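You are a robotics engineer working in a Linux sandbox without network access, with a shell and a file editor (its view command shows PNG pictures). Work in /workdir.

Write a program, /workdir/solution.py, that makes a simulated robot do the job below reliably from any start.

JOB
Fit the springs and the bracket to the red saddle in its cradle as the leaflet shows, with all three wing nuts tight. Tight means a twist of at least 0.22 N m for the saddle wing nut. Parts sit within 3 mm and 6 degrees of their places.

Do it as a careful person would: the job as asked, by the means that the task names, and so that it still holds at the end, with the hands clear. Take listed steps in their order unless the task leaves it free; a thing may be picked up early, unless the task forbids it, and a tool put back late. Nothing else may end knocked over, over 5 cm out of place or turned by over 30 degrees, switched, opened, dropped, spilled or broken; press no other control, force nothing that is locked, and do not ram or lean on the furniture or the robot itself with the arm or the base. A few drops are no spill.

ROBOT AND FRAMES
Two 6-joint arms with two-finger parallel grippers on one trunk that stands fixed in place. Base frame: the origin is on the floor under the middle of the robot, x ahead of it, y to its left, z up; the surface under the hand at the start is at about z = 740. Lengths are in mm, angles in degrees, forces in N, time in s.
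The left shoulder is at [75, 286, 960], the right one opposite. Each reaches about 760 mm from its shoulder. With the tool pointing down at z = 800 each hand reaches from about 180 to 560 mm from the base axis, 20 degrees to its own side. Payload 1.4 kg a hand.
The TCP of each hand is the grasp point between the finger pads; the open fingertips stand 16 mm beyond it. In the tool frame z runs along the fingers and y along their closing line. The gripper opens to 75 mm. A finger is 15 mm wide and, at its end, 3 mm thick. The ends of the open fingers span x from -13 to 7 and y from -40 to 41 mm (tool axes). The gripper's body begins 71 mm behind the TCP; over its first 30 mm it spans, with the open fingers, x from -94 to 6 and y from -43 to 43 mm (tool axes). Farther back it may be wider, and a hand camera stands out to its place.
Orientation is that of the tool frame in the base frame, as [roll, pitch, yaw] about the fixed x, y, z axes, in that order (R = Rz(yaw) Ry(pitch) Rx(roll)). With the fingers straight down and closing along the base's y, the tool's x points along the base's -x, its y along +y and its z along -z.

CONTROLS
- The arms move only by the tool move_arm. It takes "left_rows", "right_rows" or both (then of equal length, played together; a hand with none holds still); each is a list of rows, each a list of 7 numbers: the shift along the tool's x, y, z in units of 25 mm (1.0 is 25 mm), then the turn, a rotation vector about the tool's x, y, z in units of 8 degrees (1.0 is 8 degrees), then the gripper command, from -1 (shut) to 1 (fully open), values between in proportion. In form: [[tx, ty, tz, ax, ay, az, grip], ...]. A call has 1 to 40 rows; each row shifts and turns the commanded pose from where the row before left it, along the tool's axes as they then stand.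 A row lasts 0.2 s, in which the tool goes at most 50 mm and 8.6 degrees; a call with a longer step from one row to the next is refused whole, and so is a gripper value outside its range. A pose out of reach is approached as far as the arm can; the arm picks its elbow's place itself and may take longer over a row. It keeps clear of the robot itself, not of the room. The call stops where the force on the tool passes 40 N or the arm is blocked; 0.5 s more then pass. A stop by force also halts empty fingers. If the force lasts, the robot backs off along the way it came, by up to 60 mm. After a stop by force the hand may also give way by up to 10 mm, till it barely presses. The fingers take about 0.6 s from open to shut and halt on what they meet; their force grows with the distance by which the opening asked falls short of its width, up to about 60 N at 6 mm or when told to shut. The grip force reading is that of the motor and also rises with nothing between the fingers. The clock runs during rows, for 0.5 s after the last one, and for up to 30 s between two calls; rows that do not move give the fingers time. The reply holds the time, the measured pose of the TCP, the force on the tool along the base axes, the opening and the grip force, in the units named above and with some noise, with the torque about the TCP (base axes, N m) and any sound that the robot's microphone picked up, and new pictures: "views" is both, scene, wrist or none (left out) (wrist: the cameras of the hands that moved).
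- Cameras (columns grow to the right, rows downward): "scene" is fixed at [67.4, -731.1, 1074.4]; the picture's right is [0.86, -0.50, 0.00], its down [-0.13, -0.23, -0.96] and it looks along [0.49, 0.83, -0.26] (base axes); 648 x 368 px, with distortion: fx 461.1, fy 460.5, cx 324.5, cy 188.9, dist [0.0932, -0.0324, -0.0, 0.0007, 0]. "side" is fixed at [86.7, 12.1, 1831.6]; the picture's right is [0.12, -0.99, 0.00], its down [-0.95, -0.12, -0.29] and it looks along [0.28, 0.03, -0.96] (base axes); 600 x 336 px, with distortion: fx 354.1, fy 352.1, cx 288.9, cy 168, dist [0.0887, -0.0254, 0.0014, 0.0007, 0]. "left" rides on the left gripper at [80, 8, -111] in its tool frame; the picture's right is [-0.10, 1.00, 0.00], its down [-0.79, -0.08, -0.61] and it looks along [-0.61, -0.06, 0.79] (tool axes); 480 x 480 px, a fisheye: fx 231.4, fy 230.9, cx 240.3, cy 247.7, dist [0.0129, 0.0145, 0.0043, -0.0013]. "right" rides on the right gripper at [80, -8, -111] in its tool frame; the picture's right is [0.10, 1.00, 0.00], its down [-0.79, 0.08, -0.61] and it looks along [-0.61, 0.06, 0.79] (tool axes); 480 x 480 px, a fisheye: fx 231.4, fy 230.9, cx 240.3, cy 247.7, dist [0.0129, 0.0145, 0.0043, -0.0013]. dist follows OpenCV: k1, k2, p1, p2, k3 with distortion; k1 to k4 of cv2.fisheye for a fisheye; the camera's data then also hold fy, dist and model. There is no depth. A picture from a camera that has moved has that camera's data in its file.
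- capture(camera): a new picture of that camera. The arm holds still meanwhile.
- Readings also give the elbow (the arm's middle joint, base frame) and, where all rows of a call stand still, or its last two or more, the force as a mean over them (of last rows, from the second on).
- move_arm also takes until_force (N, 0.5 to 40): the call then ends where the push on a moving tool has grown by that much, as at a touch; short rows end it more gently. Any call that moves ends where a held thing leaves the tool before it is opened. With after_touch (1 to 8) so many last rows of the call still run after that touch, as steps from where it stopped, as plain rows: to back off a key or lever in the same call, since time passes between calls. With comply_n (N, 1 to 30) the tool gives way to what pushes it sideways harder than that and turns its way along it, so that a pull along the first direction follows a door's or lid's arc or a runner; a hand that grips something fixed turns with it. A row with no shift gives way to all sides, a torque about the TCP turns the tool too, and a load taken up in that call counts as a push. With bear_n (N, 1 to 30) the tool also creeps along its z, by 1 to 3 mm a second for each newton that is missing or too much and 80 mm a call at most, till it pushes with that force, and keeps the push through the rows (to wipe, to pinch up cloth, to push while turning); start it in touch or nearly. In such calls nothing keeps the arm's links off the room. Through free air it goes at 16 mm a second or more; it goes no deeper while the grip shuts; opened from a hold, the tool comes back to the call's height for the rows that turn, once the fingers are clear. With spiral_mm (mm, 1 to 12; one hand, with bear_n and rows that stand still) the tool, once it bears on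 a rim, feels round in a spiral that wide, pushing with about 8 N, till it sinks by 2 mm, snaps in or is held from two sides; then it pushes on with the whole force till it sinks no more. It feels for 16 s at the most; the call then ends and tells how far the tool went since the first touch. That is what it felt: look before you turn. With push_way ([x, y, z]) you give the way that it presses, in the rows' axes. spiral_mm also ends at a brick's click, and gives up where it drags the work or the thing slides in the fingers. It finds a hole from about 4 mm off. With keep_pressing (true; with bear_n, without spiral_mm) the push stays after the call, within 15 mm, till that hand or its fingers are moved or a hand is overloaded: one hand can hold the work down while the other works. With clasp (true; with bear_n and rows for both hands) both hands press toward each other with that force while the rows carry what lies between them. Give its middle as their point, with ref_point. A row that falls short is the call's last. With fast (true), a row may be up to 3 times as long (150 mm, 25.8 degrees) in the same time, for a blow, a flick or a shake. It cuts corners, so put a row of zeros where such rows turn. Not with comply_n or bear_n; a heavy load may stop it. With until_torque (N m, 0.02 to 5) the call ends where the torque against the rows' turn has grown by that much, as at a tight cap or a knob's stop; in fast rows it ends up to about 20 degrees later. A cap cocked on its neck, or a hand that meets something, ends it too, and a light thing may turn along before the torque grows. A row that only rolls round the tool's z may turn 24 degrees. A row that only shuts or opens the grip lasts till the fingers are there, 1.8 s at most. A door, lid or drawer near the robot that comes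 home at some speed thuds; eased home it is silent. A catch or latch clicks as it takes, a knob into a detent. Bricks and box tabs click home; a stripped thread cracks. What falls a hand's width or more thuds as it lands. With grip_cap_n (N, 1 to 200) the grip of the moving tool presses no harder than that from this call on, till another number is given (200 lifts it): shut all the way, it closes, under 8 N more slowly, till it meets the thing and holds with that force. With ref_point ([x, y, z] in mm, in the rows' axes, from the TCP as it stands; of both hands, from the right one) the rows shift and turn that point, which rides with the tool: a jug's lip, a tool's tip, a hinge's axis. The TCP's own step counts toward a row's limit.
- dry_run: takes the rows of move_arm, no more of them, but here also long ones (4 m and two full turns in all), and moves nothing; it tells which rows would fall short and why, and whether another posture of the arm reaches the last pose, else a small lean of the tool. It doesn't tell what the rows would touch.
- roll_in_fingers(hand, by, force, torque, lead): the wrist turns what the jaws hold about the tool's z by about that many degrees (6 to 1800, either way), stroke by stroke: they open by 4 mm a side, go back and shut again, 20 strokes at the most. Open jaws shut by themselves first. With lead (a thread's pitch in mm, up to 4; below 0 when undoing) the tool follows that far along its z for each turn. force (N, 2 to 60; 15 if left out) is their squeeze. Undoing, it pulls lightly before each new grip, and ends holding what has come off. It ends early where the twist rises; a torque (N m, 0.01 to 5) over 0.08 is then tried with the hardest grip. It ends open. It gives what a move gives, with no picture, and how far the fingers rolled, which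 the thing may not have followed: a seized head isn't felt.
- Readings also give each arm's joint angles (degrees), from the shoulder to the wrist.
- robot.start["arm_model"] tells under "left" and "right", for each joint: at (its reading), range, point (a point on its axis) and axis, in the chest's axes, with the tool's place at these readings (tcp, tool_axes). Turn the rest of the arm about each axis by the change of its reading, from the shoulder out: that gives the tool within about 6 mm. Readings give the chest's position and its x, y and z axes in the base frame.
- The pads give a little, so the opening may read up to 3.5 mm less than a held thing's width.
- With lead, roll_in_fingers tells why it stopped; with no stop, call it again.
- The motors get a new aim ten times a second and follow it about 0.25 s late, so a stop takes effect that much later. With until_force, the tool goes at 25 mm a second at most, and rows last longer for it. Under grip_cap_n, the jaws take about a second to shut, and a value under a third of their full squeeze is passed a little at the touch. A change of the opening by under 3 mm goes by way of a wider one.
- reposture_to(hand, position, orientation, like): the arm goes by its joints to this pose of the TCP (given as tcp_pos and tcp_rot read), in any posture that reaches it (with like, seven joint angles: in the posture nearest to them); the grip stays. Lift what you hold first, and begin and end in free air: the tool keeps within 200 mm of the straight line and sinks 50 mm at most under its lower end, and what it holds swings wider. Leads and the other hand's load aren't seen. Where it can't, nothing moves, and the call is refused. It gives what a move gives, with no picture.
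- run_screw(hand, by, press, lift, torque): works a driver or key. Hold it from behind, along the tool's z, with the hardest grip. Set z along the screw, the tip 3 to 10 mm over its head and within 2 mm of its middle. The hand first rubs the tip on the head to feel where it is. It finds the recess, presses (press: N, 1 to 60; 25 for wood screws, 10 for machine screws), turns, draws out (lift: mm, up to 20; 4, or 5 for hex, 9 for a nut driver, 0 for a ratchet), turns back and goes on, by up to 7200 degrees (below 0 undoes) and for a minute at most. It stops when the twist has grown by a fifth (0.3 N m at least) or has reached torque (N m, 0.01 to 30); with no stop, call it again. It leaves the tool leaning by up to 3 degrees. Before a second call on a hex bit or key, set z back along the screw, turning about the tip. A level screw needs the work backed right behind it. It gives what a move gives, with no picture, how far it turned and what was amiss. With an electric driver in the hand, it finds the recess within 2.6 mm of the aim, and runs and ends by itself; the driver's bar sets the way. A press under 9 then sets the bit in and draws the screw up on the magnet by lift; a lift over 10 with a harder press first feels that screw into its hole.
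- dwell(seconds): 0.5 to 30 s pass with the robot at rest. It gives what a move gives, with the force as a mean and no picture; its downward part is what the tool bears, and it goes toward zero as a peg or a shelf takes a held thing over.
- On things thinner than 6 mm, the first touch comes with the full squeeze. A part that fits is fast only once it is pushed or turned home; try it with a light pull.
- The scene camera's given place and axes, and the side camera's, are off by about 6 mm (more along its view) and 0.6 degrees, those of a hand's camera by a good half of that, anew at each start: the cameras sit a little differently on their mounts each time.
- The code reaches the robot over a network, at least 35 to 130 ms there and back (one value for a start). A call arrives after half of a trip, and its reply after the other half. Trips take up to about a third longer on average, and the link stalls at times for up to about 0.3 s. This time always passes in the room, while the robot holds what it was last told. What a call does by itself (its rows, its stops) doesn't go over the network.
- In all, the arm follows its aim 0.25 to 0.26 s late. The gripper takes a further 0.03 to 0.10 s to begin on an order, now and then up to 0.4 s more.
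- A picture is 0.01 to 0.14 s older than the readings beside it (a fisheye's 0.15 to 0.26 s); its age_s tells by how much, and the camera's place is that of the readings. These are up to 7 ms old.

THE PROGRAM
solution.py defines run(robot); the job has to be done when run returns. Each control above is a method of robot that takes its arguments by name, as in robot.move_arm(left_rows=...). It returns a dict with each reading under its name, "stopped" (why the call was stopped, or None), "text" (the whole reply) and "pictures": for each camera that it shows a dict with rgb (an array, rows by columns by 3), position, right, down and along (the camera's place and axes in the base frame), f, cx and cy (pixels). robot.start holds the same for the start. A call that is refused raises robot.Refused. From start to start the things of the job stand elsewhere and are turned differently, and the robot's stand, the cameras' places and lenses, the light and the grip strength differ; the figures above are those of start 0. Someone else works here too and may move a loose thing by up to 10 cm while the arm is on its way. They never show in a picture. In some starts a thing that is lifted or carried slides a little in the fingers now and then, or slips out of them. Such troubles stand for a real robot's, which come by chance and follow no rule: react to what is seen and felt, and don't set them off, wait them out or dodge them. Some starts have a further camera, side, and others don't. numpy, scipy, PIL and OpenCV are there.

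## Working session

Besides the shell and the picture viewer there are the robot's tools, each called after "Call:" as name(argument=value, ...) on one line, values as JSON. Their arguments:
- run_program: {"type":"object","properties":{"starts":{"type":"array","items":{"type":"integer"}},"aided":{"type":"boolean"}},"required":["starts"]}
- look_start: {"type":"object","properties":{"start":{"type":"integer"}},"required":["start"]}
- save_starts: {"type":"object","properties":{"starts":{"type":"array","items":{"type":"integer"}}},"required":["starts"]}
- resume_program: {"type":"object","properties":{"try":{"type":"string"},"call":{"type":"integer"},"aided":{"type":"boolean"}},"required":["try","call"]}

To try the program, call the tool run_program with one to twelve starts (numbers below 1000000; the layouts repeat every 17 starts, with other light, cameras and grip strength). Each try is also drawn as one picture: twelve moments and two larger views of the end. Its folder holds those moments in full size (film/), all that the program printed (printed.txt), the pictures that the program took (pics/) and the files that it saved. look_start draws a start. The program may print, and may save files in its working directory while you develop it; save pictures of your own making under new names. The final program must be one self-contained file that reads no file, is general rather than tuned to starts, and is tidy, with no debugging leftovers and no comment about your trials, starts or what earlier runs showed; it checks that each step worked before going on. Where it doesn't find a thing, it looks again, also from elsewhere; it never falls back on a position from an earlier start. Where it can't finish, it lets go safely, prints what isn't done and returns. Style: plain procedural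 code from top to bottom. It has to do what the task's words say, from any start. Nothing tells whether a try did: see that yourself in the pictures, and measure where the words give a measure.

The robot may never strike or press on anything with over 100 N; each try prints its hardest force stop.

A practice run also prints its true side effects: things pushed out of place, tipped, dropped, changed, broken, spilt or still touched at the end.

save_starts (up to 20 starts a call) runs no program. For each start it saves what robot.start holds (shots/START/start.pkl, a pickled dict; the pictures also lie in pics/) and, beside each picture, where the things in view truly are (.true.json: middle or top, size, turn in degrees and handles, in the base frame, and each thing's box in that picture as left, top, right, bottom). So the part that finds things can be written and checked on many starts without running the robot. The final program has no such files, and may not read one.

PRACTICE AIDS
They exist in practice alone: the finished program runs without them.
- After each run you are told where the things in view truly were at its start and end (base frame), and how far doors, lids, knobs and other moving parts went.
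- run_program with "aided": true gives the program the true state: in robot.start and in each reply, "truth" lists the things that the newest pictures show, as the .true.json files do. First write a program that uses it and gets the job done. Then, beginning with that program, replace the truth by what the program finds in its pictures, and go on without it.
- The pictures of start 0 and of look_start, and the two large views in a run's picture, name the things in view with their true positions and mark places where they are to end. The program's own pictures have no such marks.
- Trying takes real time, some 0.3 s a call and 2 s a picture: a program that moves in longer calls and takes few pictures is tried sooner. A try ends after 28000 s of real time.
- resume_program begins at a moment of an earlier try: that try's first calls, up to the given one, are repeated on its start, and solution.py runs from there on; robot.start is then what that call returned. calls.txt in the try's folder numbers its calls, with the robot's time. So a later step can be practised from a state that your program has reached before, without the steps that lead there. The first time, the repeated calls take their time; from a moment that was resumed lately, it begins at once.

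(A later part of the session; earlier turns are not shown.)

```bash
cd /workdir; cat src/80_handle.py src/85_fit.py
```

```text
# ---------------------------------------------------------------- taking a part and setting it down

def spot_part(kind, pose, picture, tilting, sag=False):
    """The pose of a part that the picture shows near this one, or None. A spring's outline is too
    blurred to tell small shifts."""
    give = [tilting, tilting, 3 if kind in ("nut", "bracket") else 1e-3]
    found, support = spot(partial(part_outline, kind), pose, np.mean(BANDS[kind][1:]) * UP, picture, 8, give, sag)
    log('  spot', kind, found[0] - pose[0], rotvec(found[1] @ pose[1].T), 'sup', support, true_miss(kind, found))
    if kind == "spring" and np.linalg.norm(found[0] - pose[0]) < 4:
        return pose if support > 0.18 else None
    return found if support > 0.3 else None


def see_loose(part, picture):
    """Touch up a loose part's place. Returns whether the picture shows it there, or a close look just has."""
    found = spot_part(part["kind"], part["pose"], picture, 1e-3)
    part["pose"] = found or part["pose"]
    return found is not None or part["checked"]


def held_pose(hand):
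    return compose(tool_pose(hand), arms[hand]["held"]["hold"])


def holding(hand, pose):
    """The tool's pose when the held part is at this one."""
    return compose(pose, invert(arms[hand]["held"]["hold"]))


def still_held(hand):
    return abs(arms[hand]["width"] + 1 - arms[hand]["held"]["width"]) < 5.5


def see_held(hand, picture):
    """Measure how the part sits in the fingers, where it may have slid. Returns whether it shows there."""
    held = arms[hand]["held"]
    tilting = 1.5 if held["kind"] == "bracket" else 1e-3 if held["level"] else 3
    found = spot_part(held["kind"], compose(picture["tool"], held["hold"]), picture, tilting, True)
    if found:
        held["hold"] = compose(invert(picture["tool"]), found)
    return found is not None and still_held(hand)


def headroom(kind, pose, tool):
    """How far the tool has to rise for the fingers to be well clear of a part."""
    return max(apply(pose, skin(kind, 5))[:, 2].max() - apply(tool, TIP * UP)[2] + 18, HOVER + 5)


def let_go(robot, hand, opening, rise):
    """Open the fingers where they stand and lift them off."""
    relax(robot, hand)
    arms[hand]["held"] = None
    relax(robot, hand, opening=opening)
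    glide(robot, hand, shifted(tool_pose(hand), rise * UP))


def reach_down(robot, hand, tool, press):
    """Lower the open fingers to this pose, if need be till they press on the bench, and shut them."""
    settle(robot, hand, shifted(tool, 15 * UP), 3)
    settle(robot, hand, shifted(tool, 8 * UP), 1.5)
    glide(robot, hand, shifted(tool, -3 * bool(press) * UP), 20)
    if press:
        follow(robot, hand, [shifted(tool, -3 * UP)], -2 * UP)
    log('  down', tool_pose(hand)[0] - tool[0], arms[hand]['force'], 'trim', arms[hand]['trim'])
    relax(robot, hand, -press * UP)
    set_fingers(robot, hand, 0)


def take(robot, part, grip):
    """Pick a part up. If that fails, the hand ends empty and the part is looked for again."""
    hand, from_part = grip["hand"], compose(invert(part["pose"]), grip["tool"])
    rise = headroom(part["kind"], part["pose"], grip["tool"])
    if not travel(robot, hand, posture(hand, shifted(grip["tool"], rise * UP)), grip["opening"]):
        failed_grips.append(grip["tool"])
    elif see_loose(part, take_picture(robot, hand)):
        tool = compose(part["pose"], from_part)
        tool = tool if joint_room(hand, tool) > 0 else grip["tool"]
        reach_down(robot, hand, tool, grip["press"])
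        log('  shut', arms[hand]['width'], grip['width'], tool_pose(hand)[0] - tool[0], arms[hand]['force'])
        position, axes = compose(invert(tool_pose(hand)), compose(tool, grip["hold"]))
        hold = np.array([position[0], grip["hold"][0][1], position[2]]), axes
        arms[hand]["held"] = dict(grip, kind=part["kind"], hold=hold, tool=tool, level=stands_level(part))
        if still_held(hand):
            glide(robot, hand, shifted(tool, HOVER * UP))
            log('  lifted', tool_pose(hand)[0] - tool[0], arms[hand]['force'], arms[hand]['width'])
            if see_held(hand, take_picture(robot, hand)):
                forget(part)
                map_obstacles()
                return True
            if arms[hand]["width"] > 1:
                glide(robot, hand, tool, 20)
        failed_grips.append(tool)
        let_go(robot, hand, max(grip["opening"], arms[hand]["width"] + 6), rise)
    look_again(robot, part)
    return False


def lose(robot, hand):
    """The part has left the fingers: look for it under the hand."""
    log('LOST')
    place = held_pose(hand)[0]
    let_go(robot, hand, arms[hand]["held"]["opening"], max(STUD_TOP + 15 - place[2], 5))
    look_closely(robot, place)


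def carry(robot, hand, tool):
    """Take the held part through free air. Returns whether it is still in the fingers."""
    for _ in range(2):
        if travel(robot, hand, posture(hand, tool)) or not still_held(hand):
            break
    return still_held(hand)


def set_down(robot, hand, stud):
    """Stand the held part on the bench within easy reach, or else put it back where it was."""
    held = arms[hand]["held"]
    kind = held["kind"]
    if not still_held(hand):
        return lose(robot, hand)
    tool = staging(kind, [held], stud)[2] or held["tool"]
    log('SET DOWN', kind, tool[0], posture(hand, tool))
    if not carry(robot, hand, shifted(tool, HOVER * UP)):
        return lose(robot, hand)
    glide(robot, hand, shifted(tool, 7 * UP))
    glide(robot, hand, shifted(tool, -3 * UP), 20)
    part = {"kind": kind, "pose": held_pose(hand), "support": 1.0, "checked": False, "rough": 0}
    log('  set', part['pose'][0], tilt_of(part), arms[hand]['force'])
    let_go(robot, hand, held["opening"], headroom(kind, part["pose"], tool))
    if angle(part["pose"][1][:, 2], UP) < 8 and held["level"]:
        parts.append(dict(part, pose=toppled(kind, part["pose"], height_at(part["pose"][0]))))
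        return map_obstacles()
    return look_closely(robot, middle(part))


def rake(robot, part, hand, tool, way):
    """Drag a part toward the arm with the shut fingertips."""
    log('RAKE', part['kind'], middle(part), posture(hand, tool), apply(tool, TIP * UP) - middle(part), 'tilt', angle(tool[1][:, 2], -UP))
    failed_grips.append(tool)
    if travel(robot, hand, posture(hand, shifted(tool, HOVER * UP))):
        set_fingers(robot, hand, 0)
        settle(robot, hand, shifted(tool, 12 * UP), 2)
        glide(robot, hand, shifted(tool, -3 * UP), 15)
        log('  landed', tool_pose(hand)[0] - tool[0], arms[hand]['force'])
        take_picture(robot, hand)#DEV
        follow(robot, hand, straight(tool, shifted(tool, RAKE * way - 3 * UP), 20), -3 * UP)
        log('  raked', tool_pose(hand)[0] - tool[0], arms[hand]['force'])
        take_picture(robot, hand)#DEV
        let_go(robot, hand, 0, HOVER + 10)
    forget(part)
    look_closely(robot, middle(part) + 0.6 * RAKE * way)


# ---------------------------------------------------------------- fitting a part to the saddle

def hidden_by(picture, part):
    """The picture without what this part covers."""
    return dict(picture, open=picture["open"] & ~cv2.dilate(silhouette(picture, part), np.ones((3, 3))))


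def see_saddle(pictures, spread=(1, 1, 0.5, 1e-3, 1e-3, 0.3)):
    """The saddle's pose, from its rim and the studs' ends; it can shift a little in its cradle."""
    pose, support = fit_pose(lambda eye: saddle_outline(eye) + studs_outline(eye), bench["rest"], pictures, spread, [6, 4, 2, 1.5])
    log('  saddle', pose[0] - bench['rest'][0], rotvec(pose[1])[2], 'sup', support)
    return pose if support > 0.2 else bench["rest"]


def see_stud(hand, picture):
    """Find the studs anew, as this hand sees them from here past the part that it holds."""
    held = arms[hand]["held"]
    bench["saddle"] = see_saddle([hidden_by(picture, {"kind": held["kind"], "pose": compose(picture["tool"], held["hold"])})])


def on_stud(hand, stud, axes, rise, slide=0.0, tip=0.0):
    """The tool's pose with the held part's hole so high over the stud's top, slid toward its low
    side, and tipped by this share of its angle."""
    held = arms[hand]["held"]
    hole, low, by = held["threading"]
    level = stud_top(stud) + axes @ (slide * low - hole) + rise * UP, axes
    return holding(hand, tipped(level, hole, low, tip * by))


def hole_offset(hand, stud):
    return apply(tool_pose(hand), working_point(hand)) - stud_top(stud)


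def catch_stud(robot, hand, stud, at, depth, tip=0.0):
    """Land the tipped part on the stud and wiggle it along till the stud meets the low side of its
    hole; then level it and let it sink. Returns whether it went down over the stud."""
    beside = LANDING[arms[hand]["held"]["kind"]]
    settle(robot, hand, at(11, beside, 1), 3)
    settle(robot, hand, at(6, beside, 1), 1.2)
    glide(robot, hand, at(-7, beside, 1), 15)
    landed, back = max(hole_offset(hand, stud)[2], -5), at(0)[0] - at(0, 1)[0]
    log('  landed', hole_offset(hand, stud) @ np.c_[-back, np.cross(back, UP), UP], arms[hand]['force'], 'trim', arms[hand]['trim'])
    sliding, levelling = np.linspace(0, 1, 17), np.linspace(0, 1, 8)[1:]
    poses = [at(landed - 2, beside * (1 - t), 1) for t in sliding] + [at(landed - 2 - 5 * t, 0, 1 - t * (1 - tip)) for t in levelling]
    pushes = [4 * t * back + 1.5 * np.sin(8 * np.pi * t) * np.cross(UP, back) for t in sliding]
    follow(robot, hand, poses, np.array(pushes + [(4 - 2.5 * t ** 8) * back for t in levelling]) - 1.3 * UP)
    log('  level', hole_offset(hand, stud) @ np.c_[-back, np.cross(back, UP), UP], arms[hand]['force'])
    if np.linalg.norm(hole_offset(hand, stud)[:2]) > 10:
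        return False
    glide(robot, hand, shifted(at(-depth, 0, tip), hole_offset(hand, stud) * [0.5, 0.5, 0]), 15, push=-UP)
    log('  sunk', hole_offset(hand, stud), arms[hand]['force'])
    return hole_offset(hand, stud)[2] < -5.5


def rub(robot, hand, home, force):
    """Rub the held part to and fro under a light press, so that it works its way down to its seat."""
    pose = np.r_[home[0][:2], tool_pose(hand)[0][2] - 1], home[1]
    sweeps = np.vstack([np.outer(np.sin(np.linspace(0, 2 * np.pi, 11)[1:]), way) for way in np.eye(3)[:2]])
    follow(robot, hand, [pose] * len(sweeps), force * sweeps - 1.8 * UP)
    log('  rubbed', tool_pose(hand)[0] - home[0], arms[hand]['force'], arms[hand]['width'])


def fit_tube(robot, hand, stud, at):
    """Lower the spring or the spacer round the stud, and rub it onto the pad's boss."""
    seat = SEATS["spring"] - STUD_TOP
    settle(robot, hand, at(5), 2)
    settle(robot, hand, at(seat + 20), 3)
    if hole_offset(hand, stud)[2] > -15:
        return False
    settle(robot, hand, at(seat + 12), 1.2)
    glide(robot, hand, at(seat - 1), 25)
    log('  lowered', hole_offset(hand, stud) - seat * UP, arms[hand]['force'], arms[hand]['width'])
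    for _ in range(3):
        rub(robot, hand, at(seat), 3.5)
        if hole_offset(hand, stud)[2] < seat + 0.5:
            break
    return True


def fit_ring(robot, hand, stud, at):
    if not catch_stud(robot, hand, stud, at, 13):
        return False
    kind = arms[hand]["held"]["kind"]
    seat = SEATS[kind] - STUD_TOP
    home = shifted(at(seat - 1), hole_offset(hand, stud) * [0.5, 0.5, 0])
    for force in (1.5, 2.5, 3.5):
        glide(robot, hand, home, 35)
        log('  lowered', hole_offset(hand, stud) - seat * UP, arms[hand]['force'], arms[hand]['width'])
        if hole_offset(hand, stud)[2] < seat + 2:
            break
        rub(robot, hand, home, force)
    return hole_offset(hand, stud)[2] < -3.5 - height_of(kind)


def fit_bracket(robot, hand, stud, at):
    """Catch the nose stud, then swing the bracket about it till the rear holes drop over theirs."""
    seat = SEATS["bracket"] - STUD_TOP
    if not catch_stud(robot, hand, stud, at, -seat, 0.42):
        return False
    offset, back = hole_offset(hand, stud) * [0.5, 0.5, 0], at(0)[0] - at(0, 1)[0]

    def swung(tip, by):
        return turned(shifted(at(seat, 0, tip), offset), by * UP, stud_top(stud))

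    for pull, tip in ((1.5, 0.23), (0, 0.17)):
        swings = [swung(tip, 4 * min(1, 0.4 + t / 2) * np.sin(2 * np.pi * t)) for t in np.linspace(0, 2, 33)]
        follow(robot, hand, [swung(0.32, 0)] + swings, pull * back - UP)
        glide(robot, hand, swung(-0.05, 0), 15, push=-UP)
        holes = apply(held_pose(hand), np.c_[STUDS - POST, np.zeros(3)])
        log('  rear', (holes - [stud_top(i) for i in range(3)]).ravel(), arms[hand]['force'], arms[hand]['torque'])
        if holes[:, 2].max() < stud_top(stud)[2] - 7.5:
            return True
    return False


def fit_nut(robot, hand, stud, at):
    """Press the nut on the stud and give it a part of a turn. It has taken if a light pull doesn't lift it."""
    settle(robot, hand, at(10), 3)
    settle(robot, hand, at(5), 0.8)
    glide(robot, hand, at(-6), 15)
    landed, axis = tool_pose(hand), held_pose(hand)[0]
    log('  landed', hole_offset(hand, stud), arms[hand]['force'])
    follow(robot, hand, [turned(shifted(landed, -UP), -by * UP, axis) for by in np.linspace(0, NUT_START, 12)], -2.5 * UP)
    pressed = tool_pose(hand)
    log('  turned', hole_offset(hand, stud), arms[hand]['force'], arms[hand]['torque'])
    glide(robot, hand, shifted(pressed, 8 * UP), 15)
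    lifted = tool_pose(hand)[0][2] - pressed[0][2]
    log('  pulled', lifted, arms[hand]['force'])
    if lifted > 4.5:
        return False
    glide(robot, hand, pressed, 15)
    return True


def seated(part, pictures):
    """Whether the pictures show the part in its seat, and not riding beside and above it."""
    kind, seat = part["kind"], part["pose"]
    outline = partial(part_outline, kind)
    shifts = np.array([by * (way + UP) for by in (0, 1, 3.5, 5, 6.5) for way in circle(1 + int(6 * by))])
    match, near = edge_match(outline, seat, pictures, shifts), shifts[:, 2] < 2
    pose, support = fit_pose(outline, seat, pictures, [2, 2, 2, 3, 3, 5 if kind in ("nut", "bracket") else 1e-3], [4, 3, 2, 1.5])
    off, tilt = pose[0] - seat[0], angle(pose[1][:, 2], UP)
    log('  seat', kind, off, 'tilt', tilt, 'sup', support, 'match', match[near].max(), match[~near].max(), true_miss(kind, seat))
    if kind in ("spring", "spacer"):
        return match[near].max() > max(0.33, match[~near].max() - 0.04)
    return (support > (0.3 if kind in ("nut", "bracket") else 0.42) and np.linalg.norm(off[:2]) < 3 and off[2] < 3
            and tilt < (2 if kind == "bracket" else 6))


def see_fitted(robot, hand, kind, stud, axes):
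    """Check from two sides that a part sits on its stud as it should, and note it as fitted."""
    place = np.r_[POST if kind == "bracket" else STUDS[stud], STUD_TOP if kind == "nut" else SEATS[kind]]
    part, stacks = {"kind": kind, "pose": (apply(bench["rest"], place), axes), "stud": stud}, list(bench["stacks"])
    parts.append(part)
    for under in range(3) if kind == "bracket" else [stud]:
        bench["stacks"][under] = place[2] + (PLATE_THICKNESS if kind == "bracket" else height_of(kind))
    map_obstacles(wary=True)
    pictures = look_round(robot, hand, np.maximum(middle(part), [-np.inf, -np.inf, 790]), 2)
    rest = bench["saddle"] = bench["rest"] = see_saddle(pictures, [2, 2, 1e-3, 1e-3, 1e-3, 1])
    for picture in pictures:
        picture["camera"] = compose(compose(rest, invert(see_saddle([picture]))), picture["camera"])
    part["pose"] = apply(rest, place), rest[1] if kind == "bracket" else axes
    fitted = seated(part, pictures)
    log('FITTED' if fitted else 'NOT FITTED', kind, stud, true_miss(kind, part['pose']))
    if not fitted:
        forget(part)
        bench["stacks"] = stacks
    map_obstacles()
    return fitted


def take_back(robot, hand, held, tool, rise):
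    """Grip a part again where the fingers let it go. Returns whether it was there."""
    map_obstacles(wary=True)
    if travel(robot, hand, posture(hand, shifted(tool, rise * UP)), held["opening"]):
        reach_down(robot, hand, tool, 0)
        arms[hand]["held"] = held
        if still_held(hand):
            return True
        let_go(robot, hand, held["opening"], rise)
    return False


def put_on(robot, hand, stud):
    """Fit the held part on its stud. If that fails, the part ends on the bench and the hand empty."""
    held, releases_left = arms[hand]["held"], 3
    kind = held["kind"]
    fit = {"spring": fit_tube, "spacer": fit_tube, "bracket": fit_bracket, "nut": fit_nut}.get(kind, fit_ring)
    map_obstacles(stud_top(stud))
    score, (_, axes) = fitting(hand, kind, held["hold"], held["opening"], stud)
    map_obstacles()
    held["threading"] = threading(kind, held["hold"])
    log('PUT ON', kind, stud, score, posture(hand, on_stud(hand, stud, axes, 0)))
    ready = np.isfinite(score) and carry(robot, hand, on_stud(hand, stud, axes, 28))
    for aside in np.vstack([np.zeros((2, 3)), 2.5 * circle(4)]) if ready else ():
        glide(robot, hand, on_stud(hand, stud, axes, 17, 0, 1), 60)
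        picture = take_picture(robot, hand)
        if not see_held(hand, picture) or not releases_left:
            break
        see_stud(hand, picture)
        axes = bench["saddle"][1] if kind == "bracket" else axes
        if fit(robot, hand, stud, lambda *place: shifted(on_stud(hand, stud, axes, *place), aside)) or not still_held(hand):
            tool, pose = tool_pose(hand), held_pose(hand)
            rise = max(headroom(kind, pose, tool), STUD_TOP + 18 - apply(tool, TIP * UP)[2])
            let_go(robot, hand, held["opening"], rise)
            if see_fitted(robot, hand, kind, stud, rot(yaw_of(pose) * UP)):
                return True
            if kind == "nut" or not take_back(robot, hand, held, tool, rise):
                look_closely(robot, stud_top(stud))
                return False
            releases_left -= 1
        log('  RETRY')
        relax(robot, hand)
        glide(robot, hand, shifted(tool_pose(hand), (18 - hole_offset(hand, stud)[2]) * UP), 30)
    bench["saddle"] = bench["rest"]
    set_down(robot, hand, stud)
    return False


# ---------------------------------------------------------------- tightening a wing nut
# Twists (N m) at the wrist: the one that ends a stroke, and the one that a tight nut has to bear.
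SNUG, TIGHT = 0.2, 0.45


def pull_tight(robot, hand, axis):
    """Twist the gripped nut on in small steps, till the wrist bears the twist of a tight nut."""
    start = tool_pose(hand)
    for by in np.arange(1.5, 12, 1.0):
        follow(robot, hand, [turned(start, -by * UP, axis)] * 2)
        log('    twist', by, rotvec(tool_pose(hand)[1] @ start[1].T)[2], arms[hand]['torque'], arms[hand]['width'])
        if arms[hand]["torque"][2] > TIGHT:
            return True
    return False


def tighten(robot, nut):
    """Run the nut down stroke by stroke with a light grip, and pull it tight. Returns whether it took the twist."""
    stud, plan = nut["stud"], wrenching(nut["stud"])
    log('TIGHTEN', stud, plan)
    if plan is None:
        return False
    hand, tilt, least, greatest = plan
    wings, run_down, tight = yaw_of(nut["pose"]), NUT_START, False

    def place():
        return stud_top(stud) - min(run_down * PITCH / 360, STUD_TOP - SEATS["nut"]) * UP

    def hand_yaw():
        return least + (yaw_of((None, tool_pose(hand)[1] @ pointing(least, tilt).T)) + 90) % 360 - 90

    def sweep(end, step):
        return [over_nut(place(), yaw, tilt) for yaw in np.linspace(hand_yaw(), end, int(abs(end - hand_yaw()) / step) + 2)[1:]]

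    def square_to_wings():
        return min(greatest + 25 - (greatest + 25 - wings) % 90, greatest + 4)

    first = over_nut(place(), square_to_wings(), tilt)
    if not travel(robot, hand, posture(hand, shifted(first, (HOVER + 5) * UP)), NUT_OPENING):
        return False
    glide(robot, hand, first)
    for stroke in range(50):
        width = set_fingers(robot, hand, 0, grip_cap_n=12)
        start = hand_yaw()
        off = tool_pose(hand)[0] - over_nut(place(), start, tilt)[0]
        askew = (wings - start - 90 * (width > 28) + 90) % 180 - 90
        free = follow(robot, hand, sweep(least, 3 if run_down + start - least > 5.8 * 360 else 8.2), -0.5 * UP, until_torque=SNUG)
        run_down += start - hand_yaw()
        wings = hand_yaw() + 90 * (width > 28) + askew * (abs(askew) < 25)
        log('  stroke', stroke, 'w', width, arms[hand]['width'], 'askew', askew, 'by', start - hand_yaw(), 'short', hand_yaw() - least, 'turns', run_down / 360, off, arms[hand]['force'], arms[hand]['torque'][2])
        if not free or arms[hand]["torque"][2] > SNUG or run_down > 6.5 * 360:
            gripped = 12 < set_fingers(robot, hand, 0, grip_cap_n=200) < 44
            tight = gripped and pull_tight(robot, hand, place()) and run_down > 4 * 360
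            relax(robot, hand)
        if tight or run_down > 10 * 360:
            break
        set_fingers(robot, hand, NUT_OPENING)
        follow(robot, hand, sweep(square_to_wings(), 8.2))
    set_fingers(robot, hand, NUT_OPENING, grip_cap_n=200)
    glide(robot, hand, shifted(tool_pose(hand), (HOVER + 5) * UP))
    nut["pose"] = place(), rot(wings * UP)
    take_picture(robot, hand); log('TIGHT' if tight else 'NOT TIGHT', true_miss('nut', nut['pose']))#DEV
    return tight
```

```bash
cd /workdir; cat src/90_job.py src/70_survey.py
```

```text
# ---------------------------------------------------------------- the job
# The leaflet's steps, as (part, stud).
STEPS = ([("pad", stud) for stud in range(3)] + [("spring", 0), ("spring", 1), ("spacer", NOSE)]
         + [("cup", 0), ("cup", 1), ("bracket", NOSE)] + list(product(("washer", "nut"), range(3))))


def make_room(robot, part, stud):
    """Bring a part that the fingers can't take nearer, or else clear away what stands round it."""
    plan = raking(part)
    if plan:
        return rake(robot, part, *plan)
    others = [other for other in parts if other is not part and "stud" not in other]
    for other in sorted(others, key=lambda other: np.linalg.norm(middle(other) - middle(part)) - 4 * middle(other)[2])[:3]:
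        grip = plan_for(other, stud, -50)[1]
        if grip:
            log('CLEAR', other['kind'], middle(other))
            return take(robot, other, grip) and set_down(robot, grip["hand"], stud)
    return look_again(robot, part)


def fit_part(robot, kind, stud):
    """Get a part of this kind onto the stud. Returns whether it is there."""
    detour, searches = 8.5, [0, 40, -40]
    for attempt in range(1, 15):
        for part in [part for part in parts if "stud" not in part and doubtful(part)]:
            if (part["kind"] == kind or {kind, part["kind"]} == {"spring", "spacer"}) and any(p is part for p in parts):
                look_again(robot, part)
        if not loose_parts(kind) or attempt % 6 == 0:
            if not searches:
                break
            log('SEARCH', kind)
            note_parts(close_views(robot, searches.pop(0)))
            continue
        score, grip, direct, part = max(((*plan_for(part, stud, detour), part) for part in loose_parts(kind)),
                                    key=lambda plan: plan[0])
        log('PLAN', kind, stud, middle(part), 'tilt', tilt_of(part), *([grip['hand'], 'grip', grip['score'], 'lean', np.degrees(np.arcsin(-grip['tool'][1][2, 0])), 'w', grip['width'], direct, score] if grip else []))
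        if grip is None:
            make_room(robot, part, stud)
        elif take(robot, part, grip):
            if direct and put_on(robot, grip["hand"], stud):
                return True
            if not direct:
                set_down(robot, grip["hand"], stud)
                detour += 6
    return False


def prepare(robot):
    take_readings(robot.start)
    for hand in HANDS:
        set_aim(robot, hand, arms[hand]["q"])
    pictures = survey(robot)
    if pictures:
        dump(kind='cal', error={h: arms[h]['error'] for h in HANDS}, frame=bench['frame'], saddle=bench['saddle'])
        note_parts(pictures)
    return bool(pictures)


def main(robot):
    todo = list(STEPS)
    if prepare(robot):
        checkpoint(todo)
        while todo and fit_part(robot, *todo[0]) and (todo[0][0] != "nut" or tighten(robot, parts[-1])):
            todo.pop(0)
            checkpoint(todo)
        for hand in HANDS:
            travel(robot, hand, PARKED[hand], FULL_OPENING)
    if todo:
        print("Not done:", ", ".join(f"{kind} on stud {stud + 1}" for kind, stud in todo))
    log('LEFT', len(todo))
# ---------------------------------------------------------------- looking round
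# Postures of the left arm that look down from high up; the right arm mirrors them.
HIGH_VIEWS = np.array([[-50.0, 20, 85, 60, 0, 0], [-55, 27, 80, 62, -20, 60], [-15, 25, 78, 55, 20, -60],
                       [-10, 10, 95, 60, 0, 0]])
# Closer views, as (x and y in the saddle's frame, distance, tilt, lean to the side, roll).
CLOSE_VIEWS = {"right": [(-90, -450, 190, 0, 0, 0), (40, -470, 200, 10, 15, -50), (200, -400, 190, 20, 0, 0),
                         (220, -290, 190, 20, -10, 35), (60, -300, 170, 10, 0, 0), (0, -330, 190, 0, 20, 70),
                         (-110, -300, 170, 0, -15, -60), (-120, -160, 180, 10, 0, 0), (30, -190, 190, 20, -10, -30),
                         (0, -60, 220, 25, 10, 30)],
               "left": [(0, 330, 230, 0, 0, 0), (20, 300, 230, 15, -15, -60), (0, 80, 200, 0, 15, 60),
                        (40, 60, 190, 20, 0, 0), (-120, 40, 190, 0, -10, -40), (0, -60, 200, 5, -20, -60),
                        (-120, -130, 180, 0, 0, 0), (10, -150, 190, 20, 10, 40), (-70, -280, 190, 15, 0, 0),
                        (50, -280, 200, 25, -10, -25)]}


def view_posture(hand, target, distance, tilt, side=0, roll=0):
    """The posture nearest to the wished view of the target, or None."""
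    heading = heading_to(hand, target)
    sight = rot([0, -15, 0]) @ UP
    costs, poses = [], []
    for more in range(-10, 51, 5):
        for share in (1, 0.5, 0):
            axes = rot(heading * UP) @ rot([side * share, 0, 0]) @ pointing(0, tilt + more, roll * share)
            for farther in range(0, 200, 15):
                costs.append(abs(more) / 10 + farther / 30 + 3 * (1 - share))
                poses.append((target - axes @ (MOUNT[hand][0] + sight * (distance + farther)), axes))
    poses = stack(poses)
    free = (joint_room(hand, poses) > 5) & (np.minimum(*clearance(poses, FULL_OPENING)) > 22)
    free &= rigid_postures(hand, poses)[:, 2] > STRETCHED_ELBOW - 5
    best = np.where(free, costs, np.inf).argmin()
    return posture(hand, (poses[0][best], poses[1][best])) if free.any() else None


def look_at(robot, hand, target, *view):
    """A list with the picture of the target from this view, empty if the arm can't take it."""
    goal = view_posture(hand, target, *view)
    if goal is None or not travel(robot, hand, goal, FULL_OPENING):
        return []
    return [take_picture(robot, hand)]


def studs_outline(eye, studs=range(3)):
    """The edges of the studs' ends, as far as no part hides them."""
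    outline = []
    for stud in studs:
        top = np.r_[STUDS[stud], STUD_TOP]
        points, tangents, outward, channel = part_outline("stud", eye - top)[0]
        bare = points[:, 2] > max(bench["stacks"][stud] - STUD_TOP, -25)
        outline.append((points[bare] + top, tangents[bare], outward[bare], channel))
    return outline


def place_bench(pictures):
    rough = find_saddle(pictures)
    if rough:
        pose, _ = fit_pose(saddle_outline, rough, pictures, [20, 20, 5, 1e-3, 1e-3, 5], [8, 4, 2, 1.5])
        bench["saddle"] = pose[0] * [1, 1, 0], pose[1]
        bench["frame"] = pose[0] * [1, 1, 0], np.eye(3)
        map_bench()
    return rough


def close_views(robot, offset=0):
    map_obstacles(wary=True)
    return [picture for hand, views in CLOSE_VIEWS.items() for x, y, *view in views
            for picture in look_at(robot, hand, apply(bench["frame"], [x + offset, y + offset, TABLE_TOP]), *view)]


def survey(robot):
    """Look at the bench from many sides, calibrate the arms and find the saddle. Returns the pictures."""
    pictures = []
    for hand, other, mirror in (("left", "right", 1), ("right", "left", [-1, 1, 1, 1, -1, -1])):
        play(robot, other, paced(other, [arms[other]["aim"], PARKED[other]]))
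        for goal in HIGH_VIEWS * mirror:
            play(robot, hand, paced(hand, [arms[hand]["aim"], goal]))
            pictures.append(take_picture(robot, hand))
    if not place_bench(calibrate(pictures, match_features(pictures), (10, 5, 2, 1))):
        return None
    pictures += close_views(robot)
    matches = match_features(pictures)
    place_bench(calibrate(pictures, matches, (10, 5, 2, 1)))
    pictures = calibrate(pictures, matches, (3, 1.5, 0.7, 0.4, 0.4), height_at)
    if not place_bench(pictures):
        return None
    near = [p for p in pictures if np.linalg.norm(p["camera"][0] - bench["frame"][0] - STUD_TOP * UP) < 330]
    bench["saddle"], _ = fit_pose(studs_outline, bench["saddle"], near, [3, 3, 1e-3, 1e-3, 1e-3, 1], [4, 3, 2, 1.5])
    bench["rest"] = bench["saddle"]
    return pictures


def forget(part):
    parts[:] = [other for other in parts if other is not part]


def note_parts(pictures, place=None):
    """Add the parts that the pictures show, round the place or anywhere, to those that are known."""
    if not any(part["kind"] == "bracket" for part in parts):
        parts.extend(find_bracket(pictures))
    for part in parts:
        if part["kind"] == "bracket" or "stud" in part:
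            explain(pictures, part)
    for part in find_parts(pictures, [kind for kind in COUNTS if kind != "bracket" and still_needed(kind)], place):
        part["checked"] = place is not None and np.linalg.norm((middle(part) - place)[:2]) < 40
        same = [other for other in parts if "stud" not in other and np.linalg.norm(middle(other) - middle(part)) < 16]
        if part["checked"] or all(part["support"] > other["support"] for other in same):
            for other in same:
                forget(other)
            parts.append(part)
            log('  found', part['kind'], middle(part), 'tilt', tilt_of(part), 'sup', part['support'], 'area', part['area'], 'rough', 1000 * part['rough'])
    map_obstacles()


@cache
def viewpoints(hand):
    """Tool poses all round the origin, from which the hand's camera sees it, and the camera's places."""
    sights = [rot([aside, up, 0]) @ UP for aside, up in ((0, -15), (0, 5), (-30, -14), (30, -14))]
    poses, eyes = [], []
    for heading, tilt, spin, sight in product(range(0, 360, 20), (20, 35, 50, 63), range(-120, 121, 30), sights):
        axes = pointing(heading, tilt, spin) @ swing(sight, UP)
        for distance in (125, 150, 180, 220, 270, 330):
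            eyes.append(-distance * axes @ sight)
            poses.append((eyes[-1] - axes @ MOUNT[hand][0], axes))
    return stack(poses), np.array(eyes)


def look_round(robot, hand, place, count):
    """Pictures of a place from near by, and from as many sides as can be."""
    poses, eyes = viewpoints(hand)
    poses = shifted(poses, place)
    q = rigid_postures(hand, poses)
    choices = np.flatnonzero((joint_room(hand, poses) > 6) & (q[:, 2] > STRETCHED_ELBOW))
    choices = choices[np.minimum(*clearance((poses[0][choices], poses[1][choices]), FULL_OPENING)) > 18]
    lines = place + eyes[choices, None] * np.linspace(0.2, 1, 30)[:, None]
    hidden = (height_at(lines, bench["blocks"]) > lines[..., 2] - 8).any(1)
    q, eyes = q[choices], eyes[choices]
    cost = np.linalg.norm(eyes, axis=1) + 150 * hidden + np.abs(q[:, 4:]) @ [0.4, 0.15]
    pictures = []
    for _ in range(min(count, len(choices))):
        best = (cost + 0.4 * np.abs(q - arms[hand]["q"]).max(1)).argmin()
        cost += 2.2 * np.maximum(70 - angle(eyes, eyes[best]), 0)
        if travel(robot, hand, posture(hand, (poses[0][choices[best]], poses[1][choices[best]])), FULL_OPENING):
            pictures.append(take_picture(robot, hand))
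    return pictures


def look_closely(robot, place):
    """Look at a place from several sides and note the parts round it."""
    log('LOOK', place)
    map_obstacles(wary=True)
    place = np.r_[place[:2], BOARD_TOP + 8]
    note_parts(look_round(robot, nearest_hand(place), place, 4), place)


def look_again(robot, part):
    forget(part)
    look_closely(robot, middle(part))


def still_needed(kind):
    return COUNTS[kind] - sum(part["kind"] == kind and "stud" in part for part in parts)


def loose_parts(kind):
    """As many loose parts of this kind as are still needed, the most clearly seen first."""
    found = [part for part in parts if part["kind"] == kind and "stud" not in part]
    return sorted(found, key=lambda part: -part["support"])[:still_needed(kind)]


def doubtful(part):
    unsure_kind = part["kind"] in ("spring", "spacer") and 0.011 < part["rough"] < 0.022
    return not part["checked"] and (unsure_kind or part["support"] < 0.33 or not stands_level(part))
```

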